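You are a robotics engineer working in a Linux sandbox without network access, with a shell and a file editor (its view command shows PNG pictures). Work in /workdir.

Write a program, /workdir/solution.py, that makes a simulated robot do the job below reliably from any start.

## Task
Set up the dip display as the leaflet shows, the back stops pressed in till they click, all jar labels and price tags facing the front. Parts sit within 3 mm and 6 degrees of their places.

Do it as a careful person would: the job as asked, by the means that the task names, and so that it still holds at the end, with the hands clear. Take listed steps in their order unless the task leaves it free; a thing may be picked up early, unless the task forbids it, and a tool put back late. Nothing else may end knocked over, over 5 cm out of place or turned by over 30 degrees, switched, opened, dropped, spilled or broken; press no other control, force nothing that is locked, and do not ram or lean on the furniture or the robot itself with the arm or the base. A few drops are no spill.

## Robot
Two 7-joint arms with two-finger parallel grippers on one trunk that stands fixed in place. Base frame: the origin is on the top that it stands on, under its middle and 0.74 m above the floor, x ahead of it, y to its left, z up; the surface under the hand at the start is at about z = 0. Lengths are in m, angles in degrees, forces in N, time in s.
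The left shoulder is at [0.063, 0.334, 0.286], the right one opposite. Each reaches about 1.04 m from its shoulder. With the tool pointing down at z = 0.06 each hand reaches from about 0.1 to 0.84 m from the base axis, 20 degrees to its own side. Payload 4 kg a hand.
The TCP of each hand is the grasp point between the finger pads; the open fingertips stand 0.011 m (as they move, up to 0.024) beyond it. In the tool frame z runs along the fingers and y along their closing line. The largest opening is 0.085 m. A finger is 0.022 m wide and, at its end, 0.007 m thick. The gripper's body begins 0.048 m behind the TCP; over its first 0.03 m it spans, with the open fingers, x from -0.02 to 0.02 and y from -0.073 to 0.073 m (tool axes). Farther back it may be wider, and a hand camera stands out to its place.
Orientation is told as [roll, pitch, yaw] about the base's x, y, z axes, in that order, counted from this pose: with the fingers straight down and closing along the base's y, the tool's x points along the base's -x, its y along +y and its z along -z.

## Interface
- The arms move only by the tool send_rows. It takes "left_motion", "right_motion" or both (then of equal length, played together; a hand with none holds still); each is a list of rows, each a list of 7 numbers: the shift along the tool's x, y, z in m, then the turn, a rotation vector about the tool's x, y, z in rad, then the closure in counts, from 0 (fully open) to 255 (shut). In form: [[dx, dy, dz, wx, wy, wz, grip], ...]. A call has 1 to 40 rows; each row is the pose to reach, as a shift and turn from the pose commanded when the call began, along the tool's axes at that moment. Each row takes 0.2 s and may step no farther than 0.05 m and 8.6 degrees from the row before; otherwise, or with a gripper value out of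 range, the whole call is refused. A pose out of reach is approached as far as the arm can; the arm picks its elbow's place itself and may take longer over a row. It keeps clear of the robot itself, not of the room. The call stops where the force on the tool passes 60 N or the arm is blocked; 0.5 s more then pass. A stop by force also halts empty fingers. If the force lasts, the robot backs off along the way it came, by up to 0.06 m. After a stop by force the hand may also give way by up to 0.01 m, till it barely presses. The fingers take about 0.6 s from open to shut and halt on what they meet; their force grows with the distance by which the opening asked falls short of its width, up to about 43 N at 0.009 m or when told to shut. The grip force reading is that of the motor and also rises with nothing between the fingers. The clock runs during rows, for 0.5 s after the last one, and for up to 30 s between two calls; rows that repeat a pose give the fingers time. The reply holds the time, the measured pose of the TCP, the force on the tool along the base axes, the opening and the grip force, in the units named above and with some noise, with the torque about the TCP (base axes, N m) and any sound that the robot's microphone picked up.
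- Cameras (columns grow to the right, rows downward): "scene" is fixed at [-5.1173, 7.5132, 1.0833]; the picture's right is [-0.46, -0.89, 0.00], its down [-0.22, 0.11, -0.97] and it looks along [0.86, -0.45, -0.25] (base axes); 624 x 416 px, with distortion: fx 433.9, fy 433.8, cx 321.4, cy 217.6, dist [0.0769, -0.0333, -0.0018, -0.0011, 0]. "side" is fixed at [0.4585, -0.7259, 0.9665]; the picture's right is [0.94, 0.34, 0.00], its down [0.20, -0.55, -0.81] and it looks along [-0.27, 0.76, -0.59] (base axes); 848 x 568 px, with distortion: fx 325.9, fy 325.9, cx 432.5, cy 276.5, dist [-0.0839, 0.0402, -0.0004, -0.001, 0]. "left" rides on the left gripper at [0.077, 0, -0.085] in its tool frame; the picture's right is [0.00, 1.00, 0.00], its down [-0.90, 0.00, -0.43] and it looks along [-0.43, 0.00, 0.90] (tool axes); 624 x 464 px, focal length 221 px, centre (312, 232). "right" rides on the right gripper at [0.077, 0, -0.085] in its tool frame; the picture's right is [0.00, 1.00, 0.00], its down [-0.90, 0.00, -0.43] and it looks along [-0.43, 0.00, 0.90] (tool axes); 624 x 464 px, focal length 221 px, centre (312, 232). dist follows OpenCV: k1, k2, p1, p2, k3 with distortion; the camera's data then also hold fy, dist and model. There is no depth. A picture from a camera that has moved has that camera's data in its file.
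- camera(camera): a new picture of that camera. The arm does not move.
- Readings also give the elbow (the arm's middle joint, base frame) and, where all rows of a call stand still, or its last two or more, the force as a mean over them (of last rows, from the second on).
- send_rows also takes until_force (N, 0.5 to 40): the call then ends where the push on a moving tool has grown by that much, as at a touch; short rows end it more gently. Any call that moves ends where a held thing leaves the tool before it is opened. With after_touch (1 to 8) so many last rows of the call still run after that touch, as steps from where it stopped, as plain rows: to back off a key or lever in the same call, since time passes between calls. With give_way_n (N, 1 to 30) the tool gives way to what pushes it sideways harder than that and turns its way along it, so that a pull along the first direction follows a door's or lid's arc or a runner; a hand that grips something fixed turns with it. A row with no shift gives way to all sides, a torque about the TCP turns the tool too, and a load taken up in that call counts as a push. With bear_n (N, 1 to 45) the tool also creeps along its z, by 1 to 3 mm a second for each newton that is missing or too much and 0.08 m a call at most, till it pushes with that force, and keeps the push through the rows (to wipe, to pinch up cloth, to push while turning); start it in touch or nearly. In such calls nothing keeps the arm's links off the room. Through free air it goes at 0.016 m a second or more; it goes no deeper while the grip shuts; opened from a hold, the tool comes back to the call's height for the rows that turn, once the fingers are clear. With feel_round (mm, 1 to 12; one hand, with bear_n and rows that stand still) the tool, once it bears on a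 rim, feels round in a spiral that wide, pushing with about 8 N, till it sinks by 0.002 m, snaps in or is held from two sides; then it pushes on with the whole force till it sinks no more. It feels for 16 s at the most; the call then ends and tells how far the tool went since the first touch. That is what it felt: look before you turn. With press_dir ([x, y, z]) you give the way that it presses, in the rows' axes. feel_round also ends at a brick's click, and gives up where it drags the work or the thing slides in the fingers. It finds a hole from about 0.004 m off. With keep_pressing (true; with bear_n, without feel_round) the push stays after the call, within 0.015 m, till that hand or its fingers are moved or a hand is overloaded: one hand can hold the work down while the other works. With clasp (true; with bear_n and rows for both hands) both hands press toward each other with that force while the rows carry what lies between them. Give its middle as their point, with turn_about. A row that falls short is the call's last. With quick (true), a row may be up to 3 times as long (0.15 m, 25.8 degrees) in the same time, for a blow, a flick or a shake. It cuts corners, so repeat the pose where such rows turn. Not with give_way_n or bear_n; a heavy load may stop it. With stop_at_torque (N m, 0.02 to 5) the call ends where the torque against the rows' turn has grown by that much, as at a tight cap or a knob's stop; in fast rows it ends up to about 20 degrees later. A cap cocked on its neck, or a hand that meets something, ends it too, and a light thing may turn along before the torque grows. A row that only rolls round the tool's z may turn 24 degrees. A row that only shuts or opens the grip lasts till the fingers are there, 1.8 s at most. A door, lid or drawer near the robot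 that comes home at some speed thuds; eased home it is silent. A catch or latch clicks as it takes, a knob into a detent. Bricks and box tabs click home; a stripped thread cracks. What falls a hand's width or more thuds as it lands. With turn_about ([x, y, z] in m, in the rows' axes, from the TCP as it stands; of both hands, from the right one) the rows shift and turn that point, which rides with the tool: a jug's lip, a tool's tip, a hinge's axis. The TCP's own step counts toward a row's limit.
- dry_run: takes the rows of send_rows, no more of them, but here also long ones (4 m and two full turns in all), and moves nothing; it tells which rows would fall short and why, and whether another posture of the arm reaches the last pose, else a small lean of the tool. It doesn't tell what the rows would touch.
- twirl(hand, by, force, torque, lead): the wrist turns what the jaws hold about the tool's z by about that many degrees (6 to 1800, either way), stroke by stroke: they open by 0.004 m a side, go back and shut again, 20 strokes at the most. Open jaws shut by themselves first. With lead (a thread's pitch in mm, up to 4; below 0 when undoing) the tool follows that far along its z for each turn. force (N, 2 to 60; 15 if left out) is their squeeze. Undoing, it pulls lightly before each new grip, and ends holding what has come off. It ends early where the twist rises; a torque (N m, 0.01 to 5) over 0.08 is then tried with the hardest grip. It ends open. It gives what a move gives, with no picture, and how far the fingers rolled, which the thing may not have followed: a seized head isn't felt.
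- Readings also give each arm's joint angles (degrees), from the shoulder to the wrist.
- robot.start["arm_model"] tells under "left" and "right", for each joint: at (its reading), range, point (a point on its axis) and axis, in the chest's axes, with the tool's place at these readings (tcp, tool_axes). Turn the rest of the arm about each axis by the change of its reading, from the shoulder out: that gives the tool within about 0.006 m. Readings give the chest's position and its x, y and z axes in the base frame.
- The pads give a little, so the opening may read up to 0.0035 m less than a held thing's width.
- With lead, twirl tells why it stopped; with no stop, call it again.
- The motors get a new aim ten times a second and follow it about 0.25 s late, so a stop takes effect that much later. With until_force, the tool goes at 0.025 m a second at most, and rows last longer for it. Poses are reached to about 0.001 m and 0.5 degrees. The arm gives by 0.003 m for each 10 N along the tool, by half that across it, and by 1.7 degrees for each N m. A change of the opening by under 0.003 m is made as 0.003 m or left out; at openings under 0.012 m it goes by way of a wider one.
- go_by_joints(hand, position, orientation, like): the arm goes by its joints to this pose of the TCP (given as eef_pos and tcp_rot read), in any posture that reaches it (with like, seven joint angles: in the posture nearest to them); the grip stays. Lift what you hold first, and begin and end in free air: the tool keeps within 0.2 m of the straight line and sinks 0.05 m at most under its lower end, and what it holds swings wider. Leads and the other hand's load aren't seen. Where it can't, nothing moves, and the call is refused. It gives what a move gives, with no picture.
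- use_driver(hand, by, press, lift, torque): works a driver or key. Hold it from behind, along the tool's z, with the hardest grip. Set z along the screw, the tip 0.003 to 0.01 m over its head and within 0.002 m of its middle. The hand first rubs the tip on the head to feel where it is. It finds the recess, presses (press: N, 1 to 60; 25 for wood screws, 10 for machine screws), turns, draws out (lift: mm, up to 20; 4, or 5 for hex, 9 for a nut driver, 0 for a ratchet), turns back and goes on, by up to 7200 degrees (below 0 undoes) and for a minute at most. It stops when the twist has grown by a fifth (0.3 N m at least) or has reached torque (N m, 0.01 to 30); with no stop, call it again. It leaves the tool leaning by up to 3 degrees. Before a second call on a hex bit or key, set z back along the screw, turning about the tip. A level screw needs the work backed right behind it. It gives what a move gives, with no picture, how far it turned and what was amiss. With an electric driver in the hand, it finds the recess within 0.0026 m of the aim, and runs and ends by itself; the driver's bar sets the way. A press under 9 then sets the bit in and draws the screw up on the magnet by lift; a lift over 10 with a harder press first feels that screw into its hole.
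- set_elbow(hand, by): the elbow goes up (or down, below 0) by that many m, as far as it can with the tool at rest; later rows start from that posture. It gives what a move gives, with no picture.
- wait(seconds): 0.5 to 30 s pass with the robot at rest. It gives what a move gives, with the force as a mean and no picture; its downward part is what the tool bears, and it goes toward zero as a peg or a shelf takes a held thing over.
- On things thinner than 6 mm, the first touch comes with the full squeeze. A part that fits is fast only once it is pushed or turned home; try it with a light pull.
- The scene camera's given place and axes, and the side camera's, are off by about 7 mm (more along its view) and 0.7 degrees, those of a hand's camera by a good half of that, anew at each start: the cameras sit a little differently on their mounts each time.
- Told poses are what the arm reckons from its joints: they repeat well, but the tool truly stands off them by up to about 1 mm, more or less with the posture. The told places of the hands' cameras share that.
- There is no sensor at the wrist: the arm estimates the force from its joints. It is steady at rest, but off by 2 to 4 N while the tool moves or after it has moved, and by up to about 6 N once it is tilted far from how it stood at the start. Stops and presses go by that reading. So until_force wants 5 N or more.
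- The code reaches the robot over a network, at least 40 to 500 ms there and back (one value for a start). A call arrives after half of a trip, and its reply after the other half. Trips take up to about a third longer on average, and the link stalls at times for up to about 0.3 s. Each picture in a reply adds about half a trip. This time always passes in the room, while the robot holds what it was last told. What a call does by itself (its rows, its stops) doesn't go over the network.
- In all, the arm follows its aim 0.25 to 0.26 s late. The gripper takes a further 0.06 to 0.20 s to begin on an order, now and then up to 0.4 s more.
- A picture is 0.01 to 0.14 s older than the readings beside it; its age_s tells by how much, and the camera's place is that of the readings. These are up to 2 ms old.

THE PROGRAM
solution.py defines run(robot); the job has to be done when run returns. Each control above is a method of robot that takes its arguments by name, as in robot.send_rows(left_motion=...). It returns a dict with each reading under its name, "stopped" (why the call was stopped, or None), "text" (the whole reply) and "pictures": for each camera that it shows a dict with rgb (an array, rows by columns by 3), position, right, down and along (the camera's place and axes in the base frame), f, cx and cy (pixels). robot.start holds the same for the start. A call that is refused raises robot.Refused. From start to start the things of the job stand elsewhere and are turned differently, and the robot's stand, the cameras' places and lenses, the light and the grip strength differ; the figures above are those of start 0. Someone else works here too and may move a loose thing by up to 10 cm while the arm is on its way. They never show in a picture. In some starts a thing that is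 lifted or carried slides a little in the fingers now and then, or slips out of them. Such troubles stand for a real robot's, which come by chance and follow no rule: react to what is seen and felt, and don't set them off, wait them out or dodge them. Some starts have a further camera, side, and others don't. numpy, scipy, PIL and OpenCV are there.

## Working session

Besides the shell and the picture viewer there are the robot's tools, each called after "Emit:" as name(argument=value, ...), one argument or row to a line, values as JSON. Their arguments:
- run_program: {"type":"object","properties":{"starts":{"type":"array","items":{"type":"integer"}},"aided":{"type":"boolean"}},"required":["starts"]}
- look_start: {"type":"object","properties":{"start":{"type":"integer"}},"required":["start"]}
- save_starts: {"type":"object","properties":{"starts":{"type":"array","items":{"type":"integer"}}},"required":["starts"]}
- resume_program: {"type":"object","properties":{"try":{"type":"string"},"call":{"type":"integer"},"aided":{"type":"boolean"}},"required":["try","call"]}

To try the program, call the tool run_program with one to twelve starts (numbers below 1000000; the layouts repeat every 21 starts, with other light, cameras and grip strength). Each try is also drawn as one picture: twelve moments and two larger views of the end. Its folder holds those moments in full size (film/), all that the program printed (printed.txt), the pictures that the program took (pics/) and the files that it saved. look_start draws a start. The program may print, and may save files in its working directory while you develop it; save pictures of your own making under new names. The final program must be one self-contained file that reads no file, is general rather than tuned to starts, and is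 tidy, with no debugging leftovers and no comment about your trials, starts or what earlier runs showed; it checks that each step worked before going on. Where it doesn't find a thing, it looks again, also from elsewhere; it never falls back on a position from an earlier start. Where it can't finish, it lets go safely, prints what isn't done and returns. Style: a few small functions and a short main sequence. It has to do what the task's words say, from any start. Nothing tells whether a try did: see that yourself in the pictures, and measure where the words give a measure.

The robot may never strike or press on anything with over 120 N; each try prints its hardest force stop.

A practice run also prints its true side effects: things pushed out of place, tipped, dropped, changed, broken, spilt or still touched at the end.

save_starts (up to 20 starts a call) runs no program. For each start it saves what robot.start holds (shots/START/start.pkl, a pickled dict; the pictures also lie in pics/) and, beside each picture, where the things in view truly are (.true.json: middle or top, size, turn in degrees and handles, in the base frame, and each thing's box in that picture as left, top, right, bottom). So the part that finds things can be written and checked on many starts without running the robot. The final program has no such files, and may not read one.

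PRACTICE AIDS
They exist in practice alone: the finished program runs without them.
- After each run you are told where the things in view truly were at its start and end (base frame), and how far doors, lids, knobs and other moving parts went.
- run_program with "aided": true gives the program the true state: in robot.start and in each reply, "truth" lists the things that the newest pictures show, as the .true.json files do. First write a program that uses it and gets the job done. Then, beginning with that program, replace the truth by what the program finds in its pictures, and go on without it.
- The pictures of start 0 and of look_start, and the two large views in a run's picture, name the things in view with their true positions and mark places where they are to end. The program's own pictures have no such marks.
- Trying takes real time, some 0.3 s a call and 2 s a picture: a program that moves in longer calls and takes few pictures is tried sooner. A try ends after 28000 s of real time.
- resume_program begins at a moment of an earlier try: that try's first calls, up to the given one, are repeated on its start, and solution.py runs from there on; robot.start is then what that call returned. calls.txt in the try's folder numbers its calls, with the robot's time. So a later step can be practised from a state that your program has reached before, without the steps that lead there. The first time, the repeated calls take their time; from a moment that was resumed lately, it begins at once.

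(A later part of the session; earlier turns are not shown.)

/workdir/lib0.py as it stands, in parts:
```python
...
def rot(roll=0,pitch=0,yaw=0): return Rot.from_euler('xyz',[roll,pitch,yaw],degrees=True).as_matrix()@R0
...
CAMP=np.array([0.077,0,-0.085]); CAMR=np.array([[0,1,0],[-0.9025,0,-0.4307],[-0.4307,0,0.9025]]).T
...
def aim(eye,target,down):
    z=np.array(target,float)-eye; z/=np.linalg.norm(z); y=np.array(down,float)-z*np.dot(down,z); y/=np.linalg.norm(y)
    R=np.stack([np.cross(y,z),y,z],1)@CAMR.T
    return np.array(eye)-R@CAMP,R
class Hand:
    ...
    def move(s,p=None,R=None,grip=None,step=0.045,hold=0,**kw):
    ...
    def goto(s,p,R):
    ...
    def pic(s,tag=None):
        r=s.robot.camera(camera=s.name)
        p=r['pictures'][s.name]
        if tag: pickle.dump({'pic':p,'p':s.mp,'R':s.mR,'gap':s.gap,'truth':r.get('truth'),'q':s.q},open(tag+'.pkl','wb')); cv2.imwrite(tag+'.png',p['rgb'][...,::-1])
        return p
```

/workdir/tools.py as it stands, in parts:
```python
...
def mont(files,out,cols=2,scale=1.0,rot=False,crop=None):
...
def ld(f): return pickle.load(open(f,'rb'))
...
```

```bash
cd /workdir; cut -c1-900 runs/005_start0/printed.txt | head; python3 -c "
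from tools import *
d='runs/005_start0/'
mont([d+f'leaf{r}{k}.png' for r in range(2) for k in range(5)],'m1.png',5,1.6,True,crop=(200,110,424,464))
"
```

```text
goto [ 62.  46.   6.  59.  31.  52. 117.] [ 62.  46.   6.  59.  31.  52. 118.] [-0.0622  0.1117  0.0607] None 5.1
{'stopped': None, 'text': 'right hand would fall short: row 2 (row 2: joint 4 at its end (1 is at the shoulder); short by 0.338 m and 0.0 degrees; no clear posture reaches the last pose from here; it does with the tool turned by [-11.0, -2.0, -9.0] degrees about the base axes)', 'right hand would fall short': 'row 2 (row 2: joint 4 at its end (1 is at the shoulder); short by 0.338 m and 0.0 degrees; no clear posture reaches the last pose from here; it does with the tool turned by [-11.0, -2.0, -9.0] degrees about the base axes)', 'truth': [{'name': 'lane divider', 'centre': [0.273, 0.416, 0.034], 'size': [0.004, 0.16, 0.052], 'yaw': -84.0, 'tilt': 0, 'foot_top_z': [0.008, 0.06]}, {'name': 'lane divider', 'centre': [0.277, 0.38, 0.034], 'size': [0.004, 0.16, 0.052], 'yaw': -84.0, 'tilt': 0, 'foot_top_z': [0.008, 0.06]}, {'name': 'lane divider', 'centre': [0.281, 0.344, 0.034], 'size': [0.
goto [ 17.  -8.  10. 125.   2.  63. -13.] [ 18.  -8.  11. 125.   2.  63. -14.] [ 0.1  0.2 -0.5] None 44.3
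div 0.0041 38.3 [ 3.5 -1.8  0.8]
0.0041 [1.2 1.6 2.8]
goto [ 11.  24.  12. 138.  93. -83. 161.] [  9.  24.  10. 138.  93. -82. 161.] [-0.2    -0.3241  0.0251] None 65.0
stopped None 0.032015709573070074 25.282453188876424
stopped None 0.10003124511871277 0.10000000000000218
[0.2856 0.3085 0.0501] [ 1.4 -0.7  6.7]
```

View /workdir/m1.png

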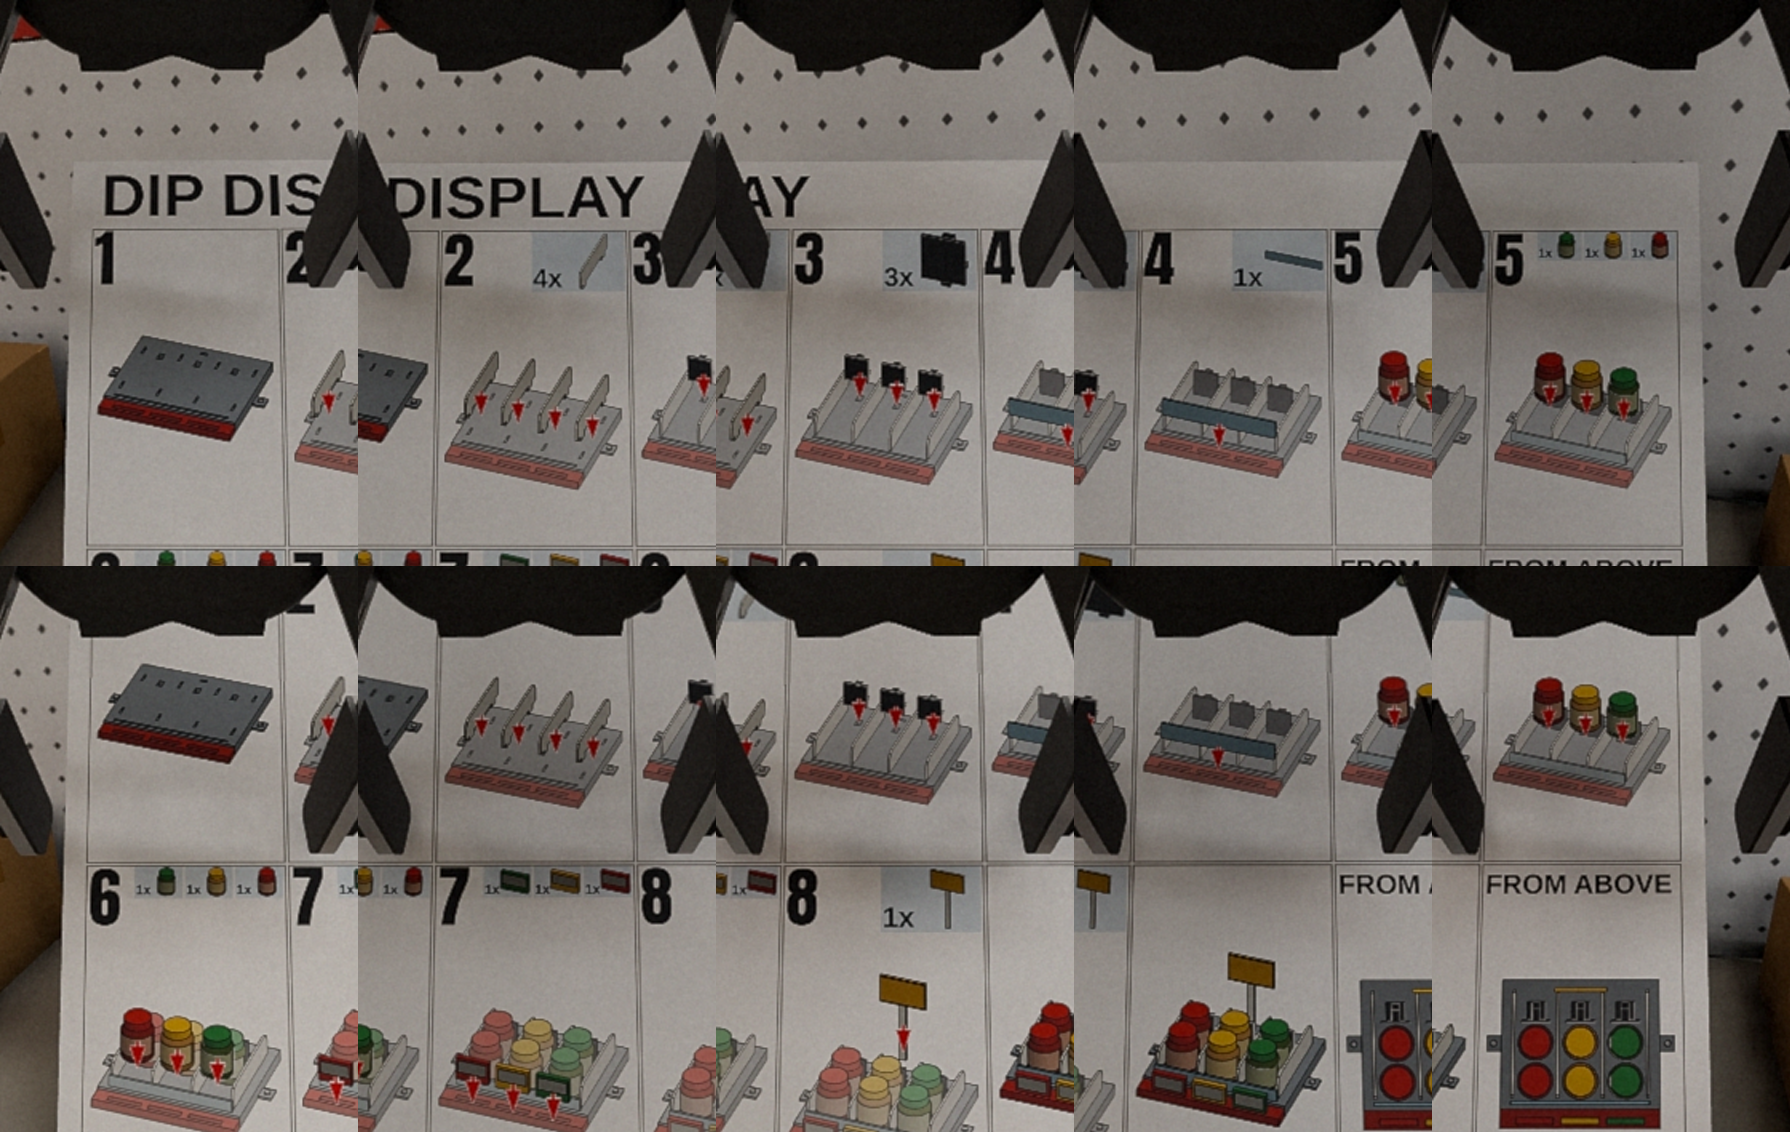

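```bash
cd /workdir; python3 -c "
from tools import *
d='runs/005_start0/'
a=cv2.imread(d+'leaf14.png')[::-1,::-1]
b=cv2.imread(d+'leaf02.png')[::-1,::-1]
c=cv2.imread(d+'leaf01.png')[::-1,::-1]
e=cv2.imread(d+'leaf13.png')[::-1,::-1]
g=lambda x:np.clip((x/255.)**0.7*290,0,255).astype('u1')
mont([g(a[245:365,230:380]),g(e[235:365,230:380]),g(b[140:310,230:380]),g(c[140:310,230:380])],'m1.png',2,5)
mont([d+f'div_{n}.png' for n in 'above held show side0 side1 side2'.split()],'m2.png',2,1.2,True)
"
```

```text
(no output)
```

View /workdir/m1.png

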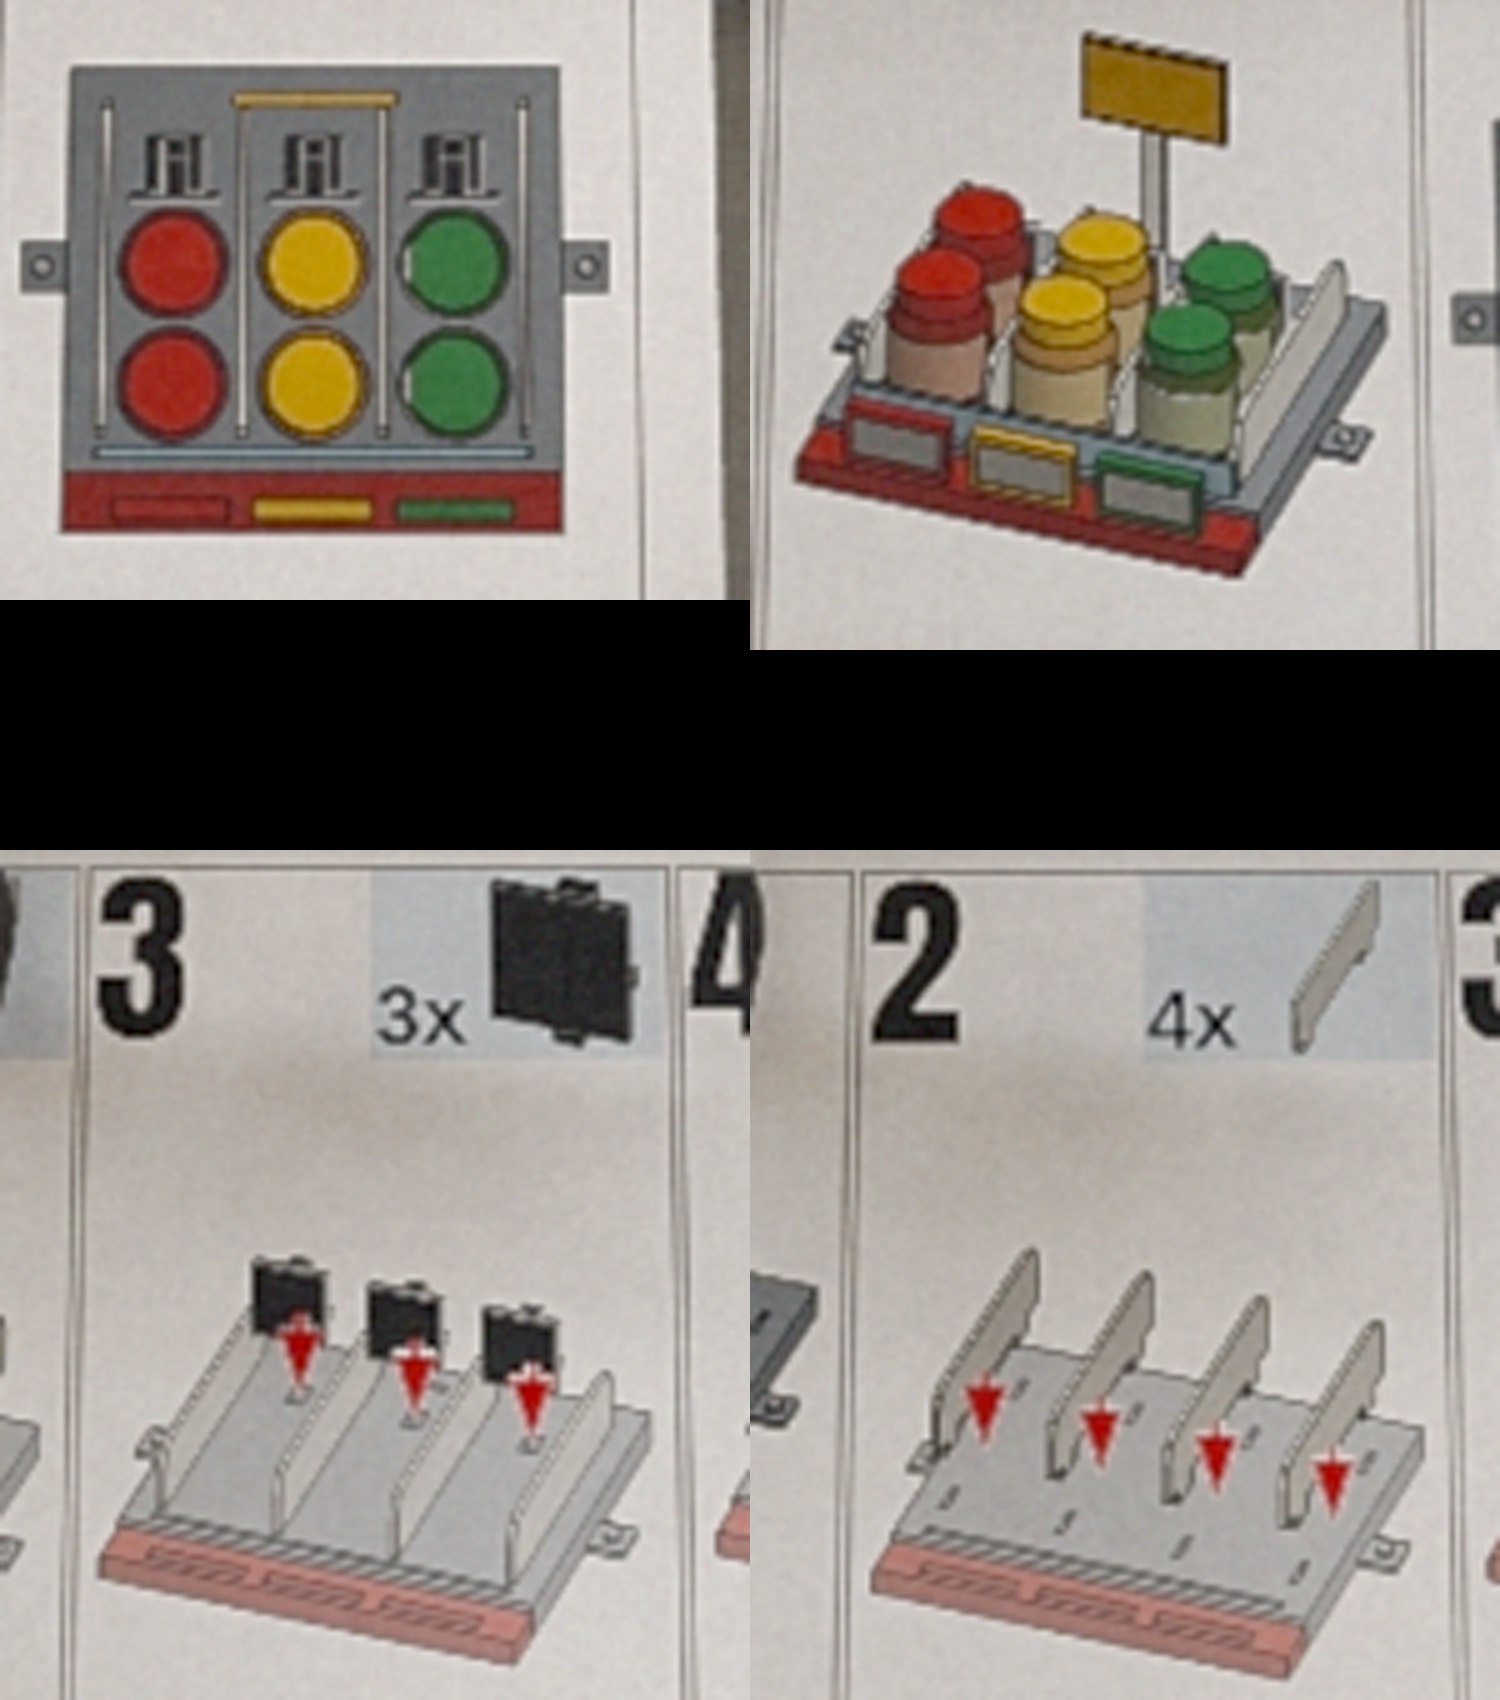

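View /workdir/m2.png

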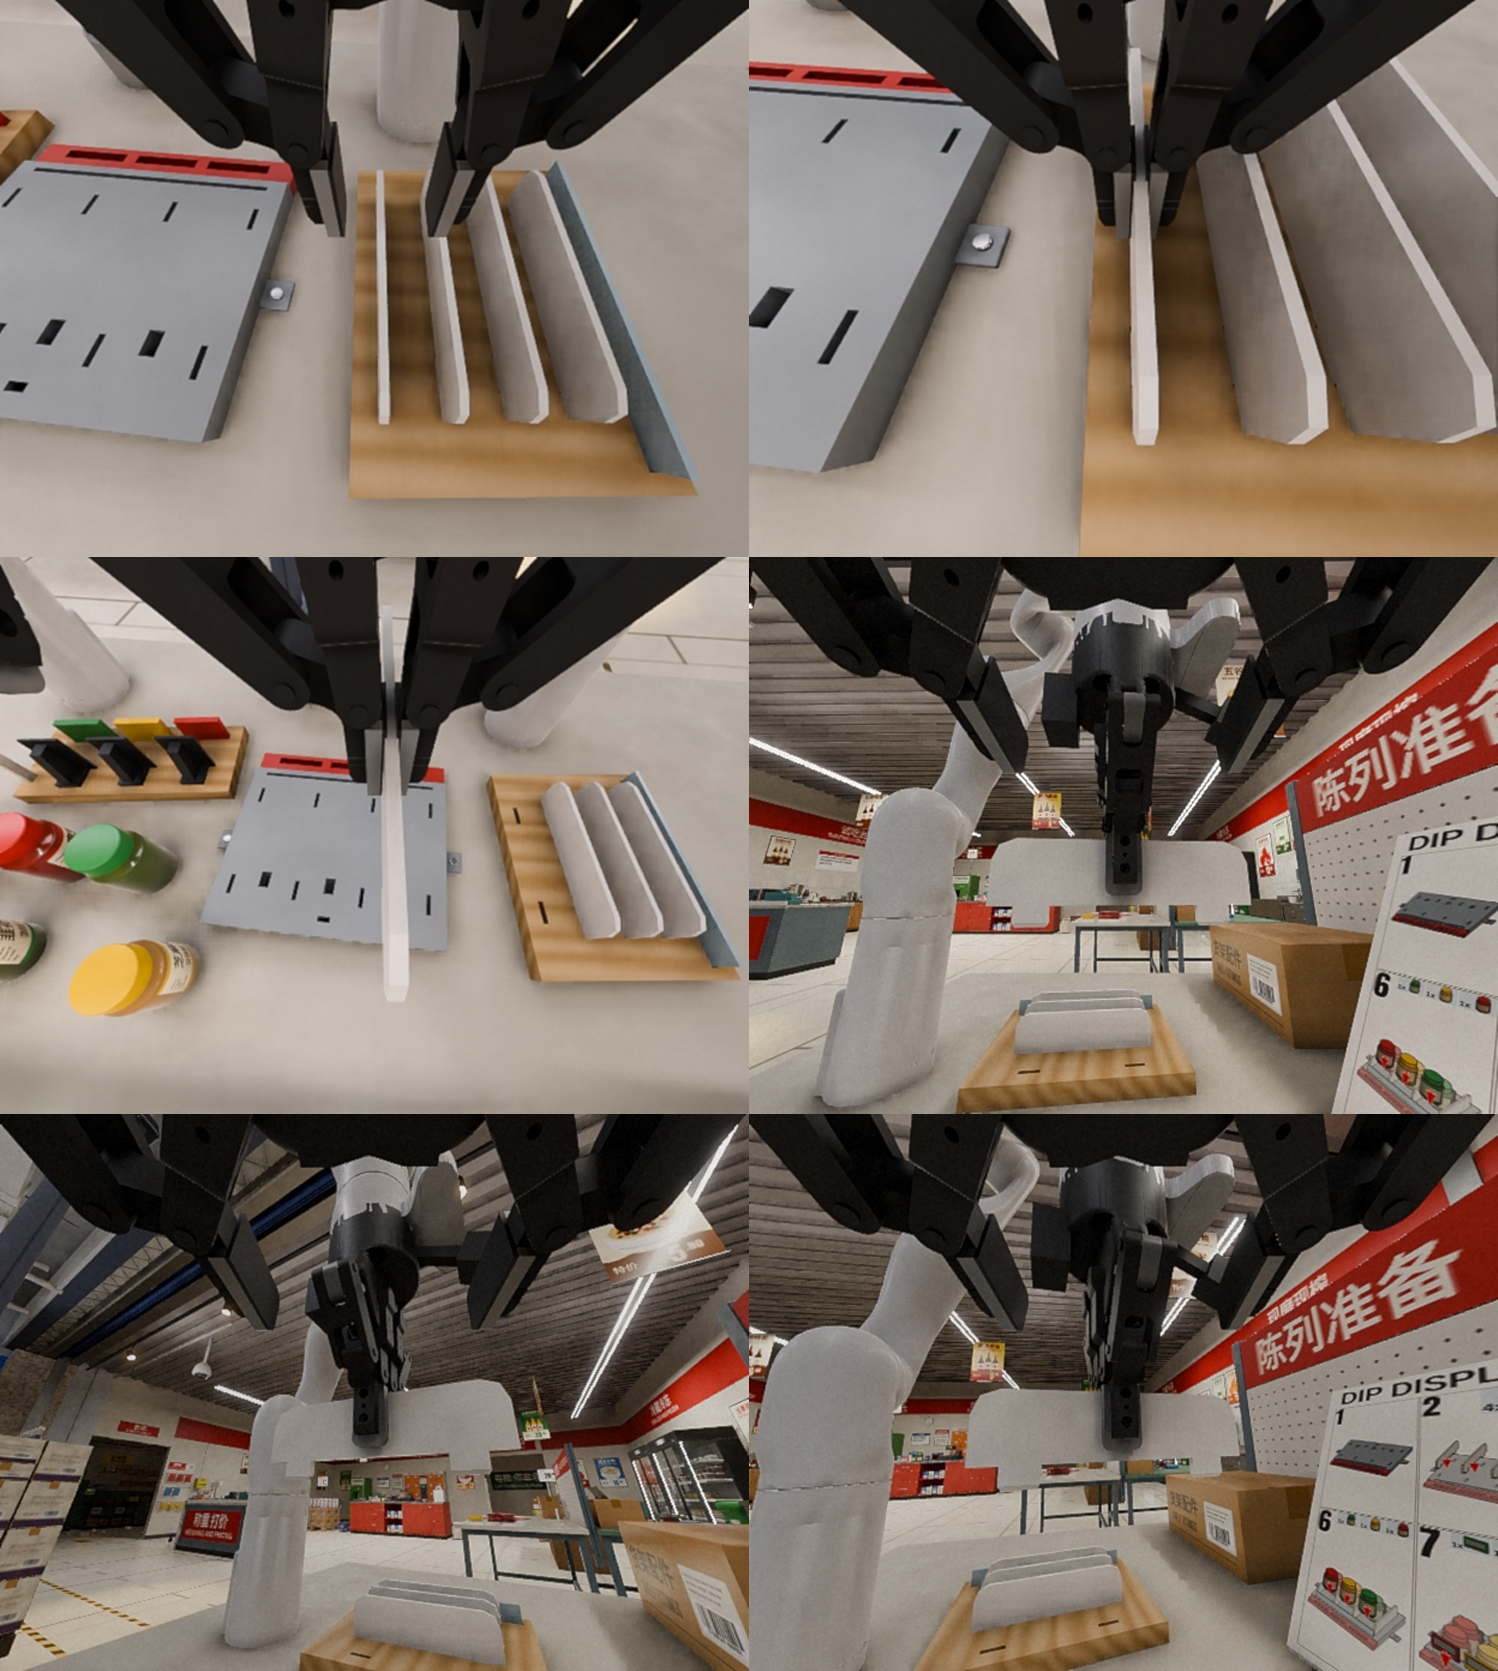

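```bash
cd /workdir; cat lib0.py > solution.py; cat >> solution.py <<'EOF'
def run(robot):
    L=Hand(robot,'left'); R=Hand(robot,'right')
    L.move([0.35,0.55,0.3])
    c=np.array([0.285,0.105,0.02])
    # calibration views
    i=0
    for yaw in (0,-45,-90,-135,-180,-225):
        for tilt,dist in ((0,0.2),(22,0.17)):
            Rr=Rot.from_euler('z',yaw,degrees=True).as_matrix()@rot(0,tilt,0)
            ax=Rr@CAMR@np.array([0,-0.35,1]); ax/=np.linalg.norm(ax)
            p=c-ax*dist-Rr@CAMP
            R.move(p,Rr,hold=2); R.pic(f'cal{i}'); i+=1
    R.move([0.3,0.1,0.25],rot(0,0,-135))
    R.move([0.3,0.1,0.25],rot(0,0,-90))
    t=np.array([0.214,-0.094,0.05])
    for i,e in enumerate([(0,0.14,0.06),(0.0,0.03,0.15),(0.07,0.10,0.09),(-0.07,0.10,0.09)]):
        p,Rr=aim(t+e,t+[0,-0.01,0.02],(0,-1,0.5))
        R.move(p+[0,0,0.03],Rr); R.move(p,Rr,hold=1); R.pic(f'stop{i}'); R.move(p+[0,0,0.03],Rr)
    R.move([0.3,0.1,0.3],rot(0,0,-90)); R.move([0.42,-0.35,0.3],rot(0,0,-90))
    def show(name,c,yaw,open_,yaws,top=0.25):
        L.goto([c[0],c[1],0.27],rot(0,0,yaw)); L.move(grip=open_)
        L.move([c[0],c[1],c[2]+0.07],hold=1); L.pic(name+'_above')
        L.move([c[0],c[1],c[2]],hold=1,step=0.02); L.pic(name+'_pre')
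        r=L.move(grip=255); print(name,L.gap,r['left_grip_force'],L.force); L.pic(name+'_held')
        r=L.move([c[0],c[1],c[2]+0.03],step=0.01); print(L.gap,L.force)
        L.move([c[0],c[1],0.27]); L.pic(name+'_up')
        L.move([0.33,0.15,0.27],hold=1);L.move([0.33,0.15,top],hold=1); L.pic(name+'_show')
        t=np.array([0.33,0.15,0.2])
        p,Rr=aim(t+(0,-0.16,0.02),t+[0,0,0.03],(0,0,1))
        R.goto(p+[0,-0.1,0.05],Rr); R.move(p,Rr,hold=1)
        for i,y in enumerate(yaws):
            L.move(R=rot(0,0,yaw+y),hold=1); R.pic(f'{name}_side{i}'); L.pic(f'{name}_own{i}')
        R.goto([0.45,-0.45,0.35],rot(0,0,-90))
        L.move([0.33,0.15,0.27],rot(0,0,yaw))
        L.move([c[0],c[1],0.27]); L.move([c[0],c[1],c[2]+0.03],hold=1)
        r=L.move([c[0],c[1],c[2]],until_force=10); print(L.mp,L.force)
        L.move(grip=open_); L.move([c[0],c[1],0.27])
    show('stop',[0.219,-0.093,0.063],8+180,170,[0,-45,-90],0.225)
    show('tag',[0.149,-0.103,0.052],8+90,190,[0,45,90],0.225)
    show('fence',[0.269,0.452,0.047],186,200,[0],0.22)
EOF
```

```text
(no output)
```

Emit:
run_program(
  starts=[0],
)

```text
start 0: the program ran to its end; ended at 208 s after 135 calls; force stops 0; side effects: none; picture: runs/006_start0/film.png
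truly, at the start (base frame, m): lane divider middle [0.273, 0.416, 0.034], turned -84.0 degrees; lane divider middle [0.277, 0.38, 0.034], turned -84.0 degrees; lane divider middle [0.281, 0.344, 0.034], turned -84.0 degrees; lane divider middle [0.285, 0.309, 0.034], turned -84.0 degrees; front fence middle [0.269, 0.452, 0.023], turned 6.0 degrees; red price tag middle [0.149, -0.103, 0.026], turned -82.0 degrees; red bean curd jar middle [0.335, -0.195, 0.037], turned -130.0 degrees; red bean curd jar middle [0.423, -0.296, 0.037], turned -21.0 degrees; yellow price tag middle [0.159, -0.177, 0.026], turned -82.0 degrees; yellow sesame dip jar middle [0.334, -0.302, 0.037], turned -65.0 degrees; yellow sesame dip jar middle [0.433, -0.038, 0.037], turned -123.0 degrees; green price tag middle [0.17, -0.251, 0.026], turned -82.0 degrees; green chive dip jar middle [0.337, -0.103, 0.037], turned -31.0 degrees; green chive dip jar middle [0.431, -0.199, 0.037], turned -116.0 degrees; offer flag middle [0.241, -0.293, 0.083], turned 8.0 degrees; back stop middle [0.214, -0.094, 0.037], turned -82.0 degrees
truly, at the end (base frame, m): lane divider middle [0.273, 0.416, 0.034], turned -84.0 degrees; lane divider middle [0.277, 0.38, 0.034], turned -84.0 degrees; lane divider middle [0.281, 0.344, 0.034], turned -84.0 degrees; lane divider middle [0.285, 0.309, 0.034], turned -84.0 degrees; front fence middle [0.269, 0.452, 0.023], turned 6.0 degrees; red price tag middle [0.149, -0.103, 0.026], turned -82.0 degrees; red bean curd jar middle [0.335, -0.195, 0.037], turned -130.0 degrees; red bean curd jar middle [0.423, -0.296, 0.037], turned -21.0 degrees; yellow price tag middle [0.159, -0.177, 0.026], turned -82.0 degrees; yellow sesame dip jar middle [0.334,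 -0.302, 0.037], turned -65.0 degrees; yellow sesame dip jar middle [0.433, -0.038, 0.037], turned -123.0 degrees; green price tag middle [0.17, -0.251, 0.026], turned -82.0 degrees; green chive dip jar middle [0.337, -0.103, 0.037], turned -31.0 degrees; green chive dip jar middle [0.431, -0.199, 0.037], turned -116.0 degrees; offer flag middle [0.241, -0.293, 0.083], turned 8.0 degrees; back stop middle [0.213, -0.094, 0.037], turned -84.0 degrees
goto [ 76.  21.  10.  87.  -4.  72. -74.] [ 75.  21.   8.  87.  -3.  72. -75.] [-0.3 -0.4  0. ] None 59.9
stop 0.012 42.8 [2.3 1.  1.7]
0.012 [ 0.3 -0.5  1.6]
goto [ 22.  15.  16. 134. -85.  72. -34.] [ 22.  15.  16. 134. -85.  72. -34.] [-0.1     0.5888 -0.2729] None 81.0
goto [ -7.  13.  14.  84.  -3.  84. 111.] [ -6.  13.  14.  84.  -3.  84. 110.] [ 0.1  0.  -0.1] None 95.5
stopped stopped in row 1 (left hand): the force on the tool changed by as much as was asked; the commanded pose now lies on the row's line, as far along as the tool got 0.013612494260788506 0.17315466812085228
[ 0.2193 -0.0925  0.0766] [-0.9  2.1  2.2]
goto [79. 20.  1. 89. -0. 71.  4.] [77. 20. -2. 89.  1. 71.  3.] [-0.1 -0.1 -0.5] None 113.3
tag 0.0088 42.4 [0.2 0.4 3.2]
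0.0088 [ 3.1 -0.4  1.5]
goto [ 19.  15.  12. 134. -85.  71. -34.] [ 16.  15.  10. 134. -85.  70. -34.] [-0.5    -0.3112 -0.2729] None 134.0
goto [ -7.  13.  14.  84.  -3.  84. 111.] [ -6.  13.  14.  84.  -4.  84. 111.] [-0.2  0.3  0. ] None 148.6
[ 0.149  -0.1034  0.0524] [0.8 1.4 1.6]
goto [-19.  -7.  11. 120.   1.  67.  23.] [-16.  -7.  13. 120.   1.  67.  22.] [ 0.  -0.3  0.4] None 166.5
fence 0.0041 38.1 [0.4 1.9 2.3]
0.0041 [1.2 1.2 1.9]
goto [ 19.  15.  12. 134. -85.  71. -34.] [ 16.  15.  10. 134. -85.  70. -34.] [-0.1     0.1888 -0.2729] None 186.3
goto [ -7.  13.  14.  84.  -3.  84. 111.] [ -7.  13.  13.  84.  -3.  84. 110.] [ 0.1 -0.4  0. ] None 196.4
[0.2695 0.4519 0.0478] [0.3 0.2 3.9]
```

```bash
cd /workdir; python3 -c "
from tools import *
d='runs/006_start0/'
g=lambda f:np.clip((cv2.imread(d+f+'.png')/255.)**0.55*280,0,255).astype('u1')
mont([g(n) for n in 'stop_side0 stop_side1 stop_side2 tag_side0 tag_side1 tag_side2'.split()],'m1.png',3,3,True,crop=(222,110,402,330))
mont([g(n) for n in 'stop0 stop1 stop2 stop3 stop_held stop_show tag_held tag_show fence_show'.split()],'m2.png',3,1.0,True)
"
```

```text
(no output)
```

View /workdir/m1.png

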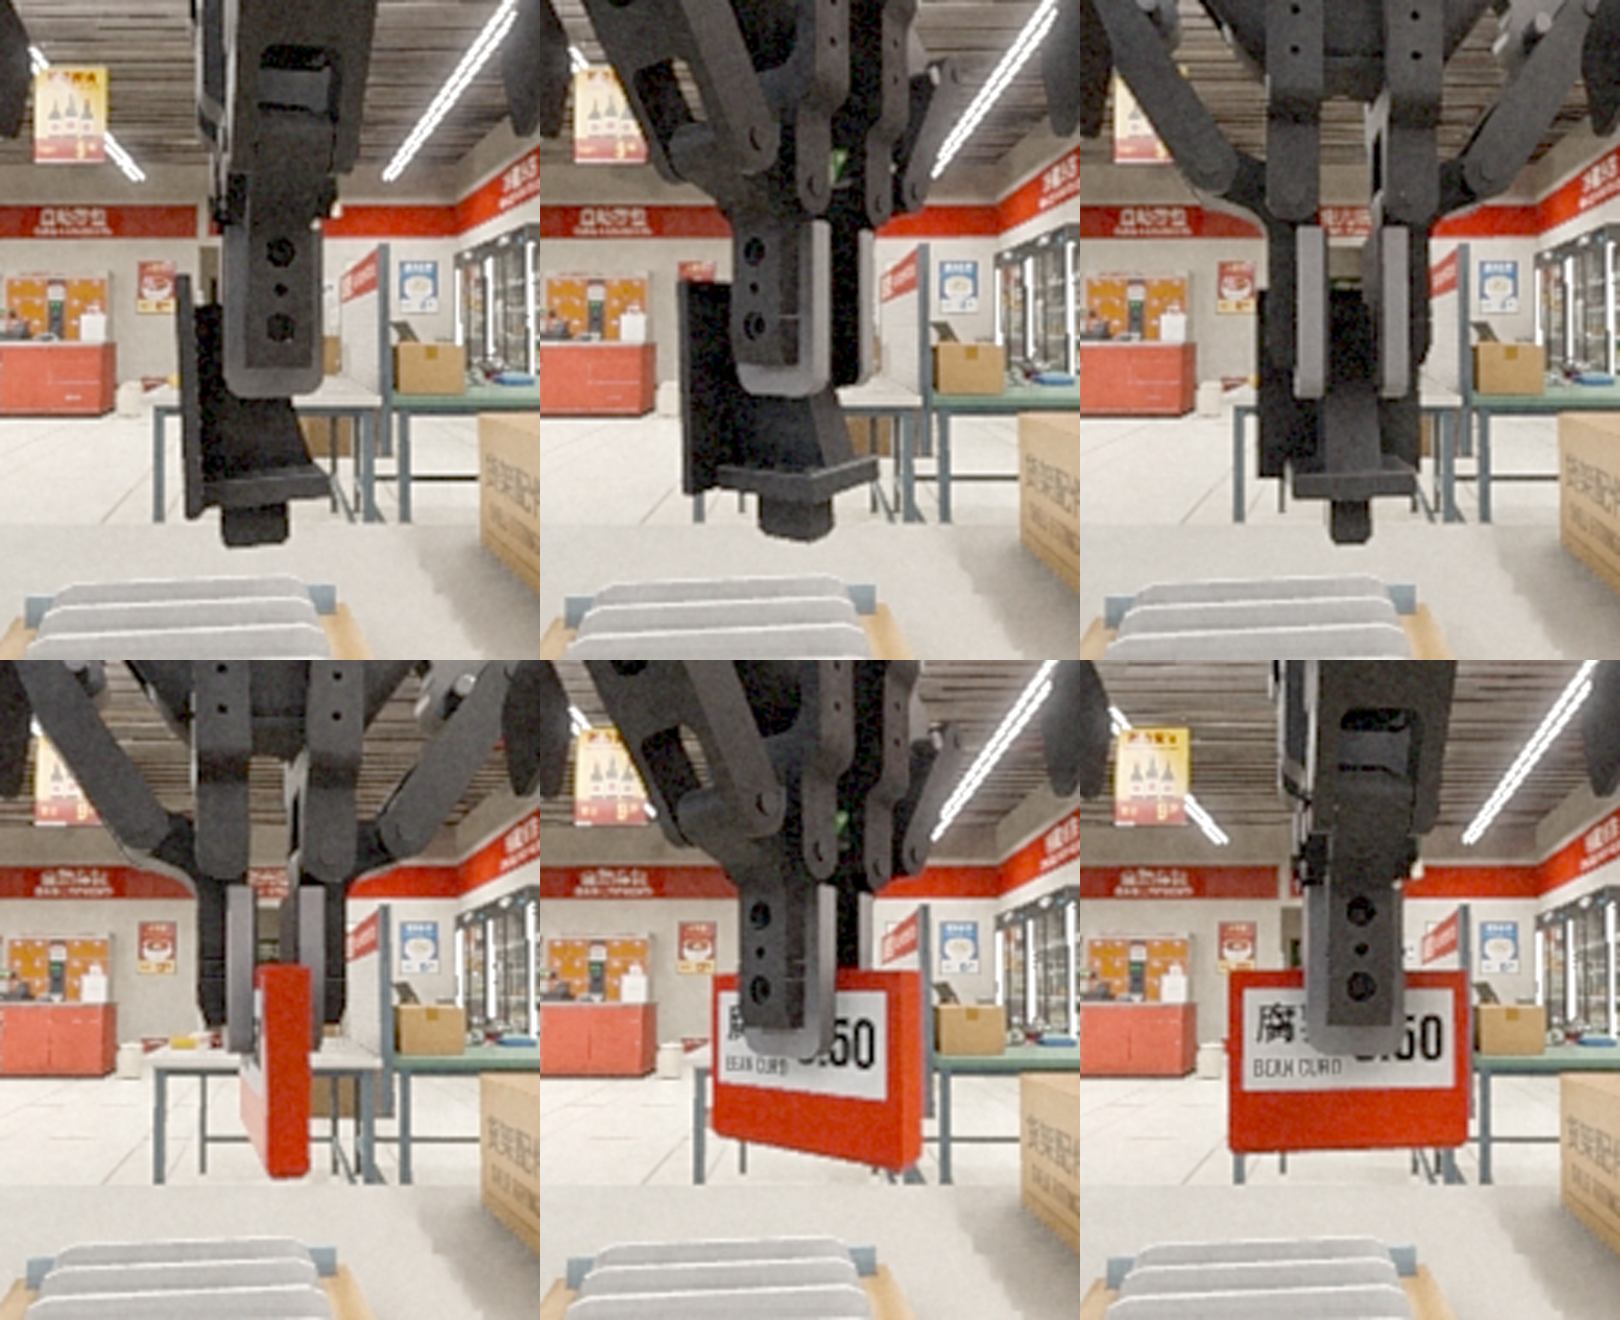

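View /workdir/m2.png

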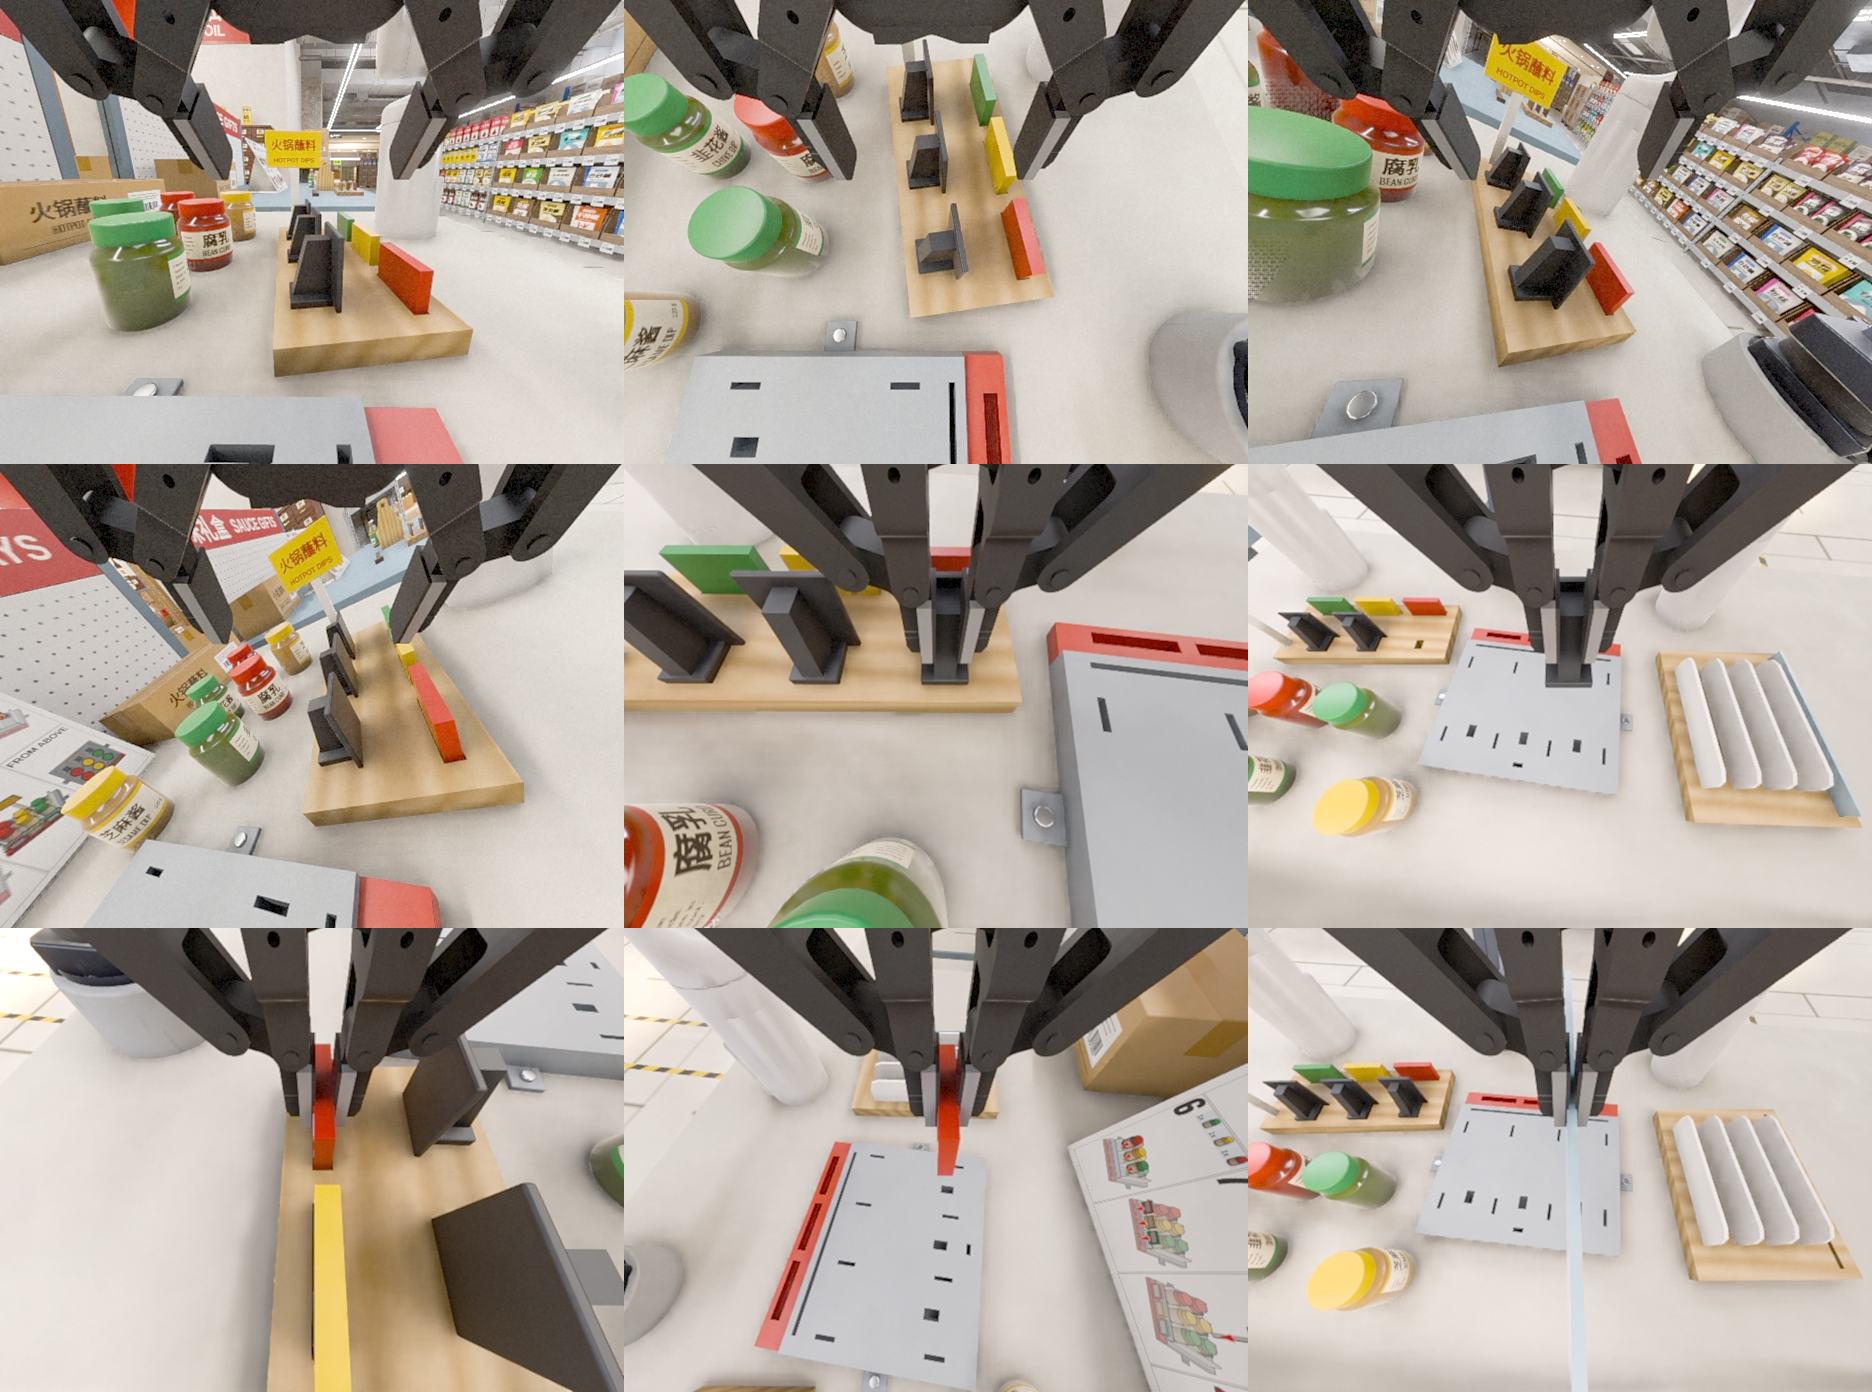

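```bash
cd /workdir; cat >> tools.py <<'EOF'
def proj(p,P):
    q=np.asarray(P)-p['position']; z=q@p['along']
    return np.stack([q@p['right']/z*p['f']+p['cx'],q@p['down']/z*p['f']+p['cy']],-1)
def rectify(p,c,half,res,z,yaw=0):
    X,Y=np.meshgrid(np.arange(half[0],-half[0],-res),np.arange(half[1],-half[1],-res),indexing='ij')
    cs,sn=np.cos(np.radians(yaw)),np.sin(np.radians(yaw))
    uv=proj(p,np.stack([c[0]+cs*X-sn*Y,c[1]+sn*X+cs*Y,0*X+z],-1)).astype('f4')
    return cv2.remap(p['rgb'],uv[...,0],uv[...,1],cv2.INTER_CUBIC)[...,::-1].copy()
def grid(im,half,res,step=0.01):
    for k in np.arange(-round(half[0]/step),round(half[0]/step)+1):
        v=int(round((half[0]-k*step)/res)); cv2.line(im,(0,v),(8 if k%5 else 20,v),(0,255,255),1)
    for k in np.arange(-round(half[1]/step),round(half[1]/step)+1):
        u=int(round((half[1]-k*step)/res)); cv2.line(im,(u,0),(u,8 if k%5 else 20),(0,255,255),1)
    return im
EOF
python3 -c "
from tools import *
d='runs/006_start0/'
ims=[grid(rectify(ld(d+f'cal{i}.pkl')['pic'],(0.285,0.105),(0.14,0.14),0.0005,0.02),(0.14,0.14),0.0005) for i in (0,1,4,5,8,9)]
mont(ims,'m1.png',3)
"
```

```text
(no output)
```

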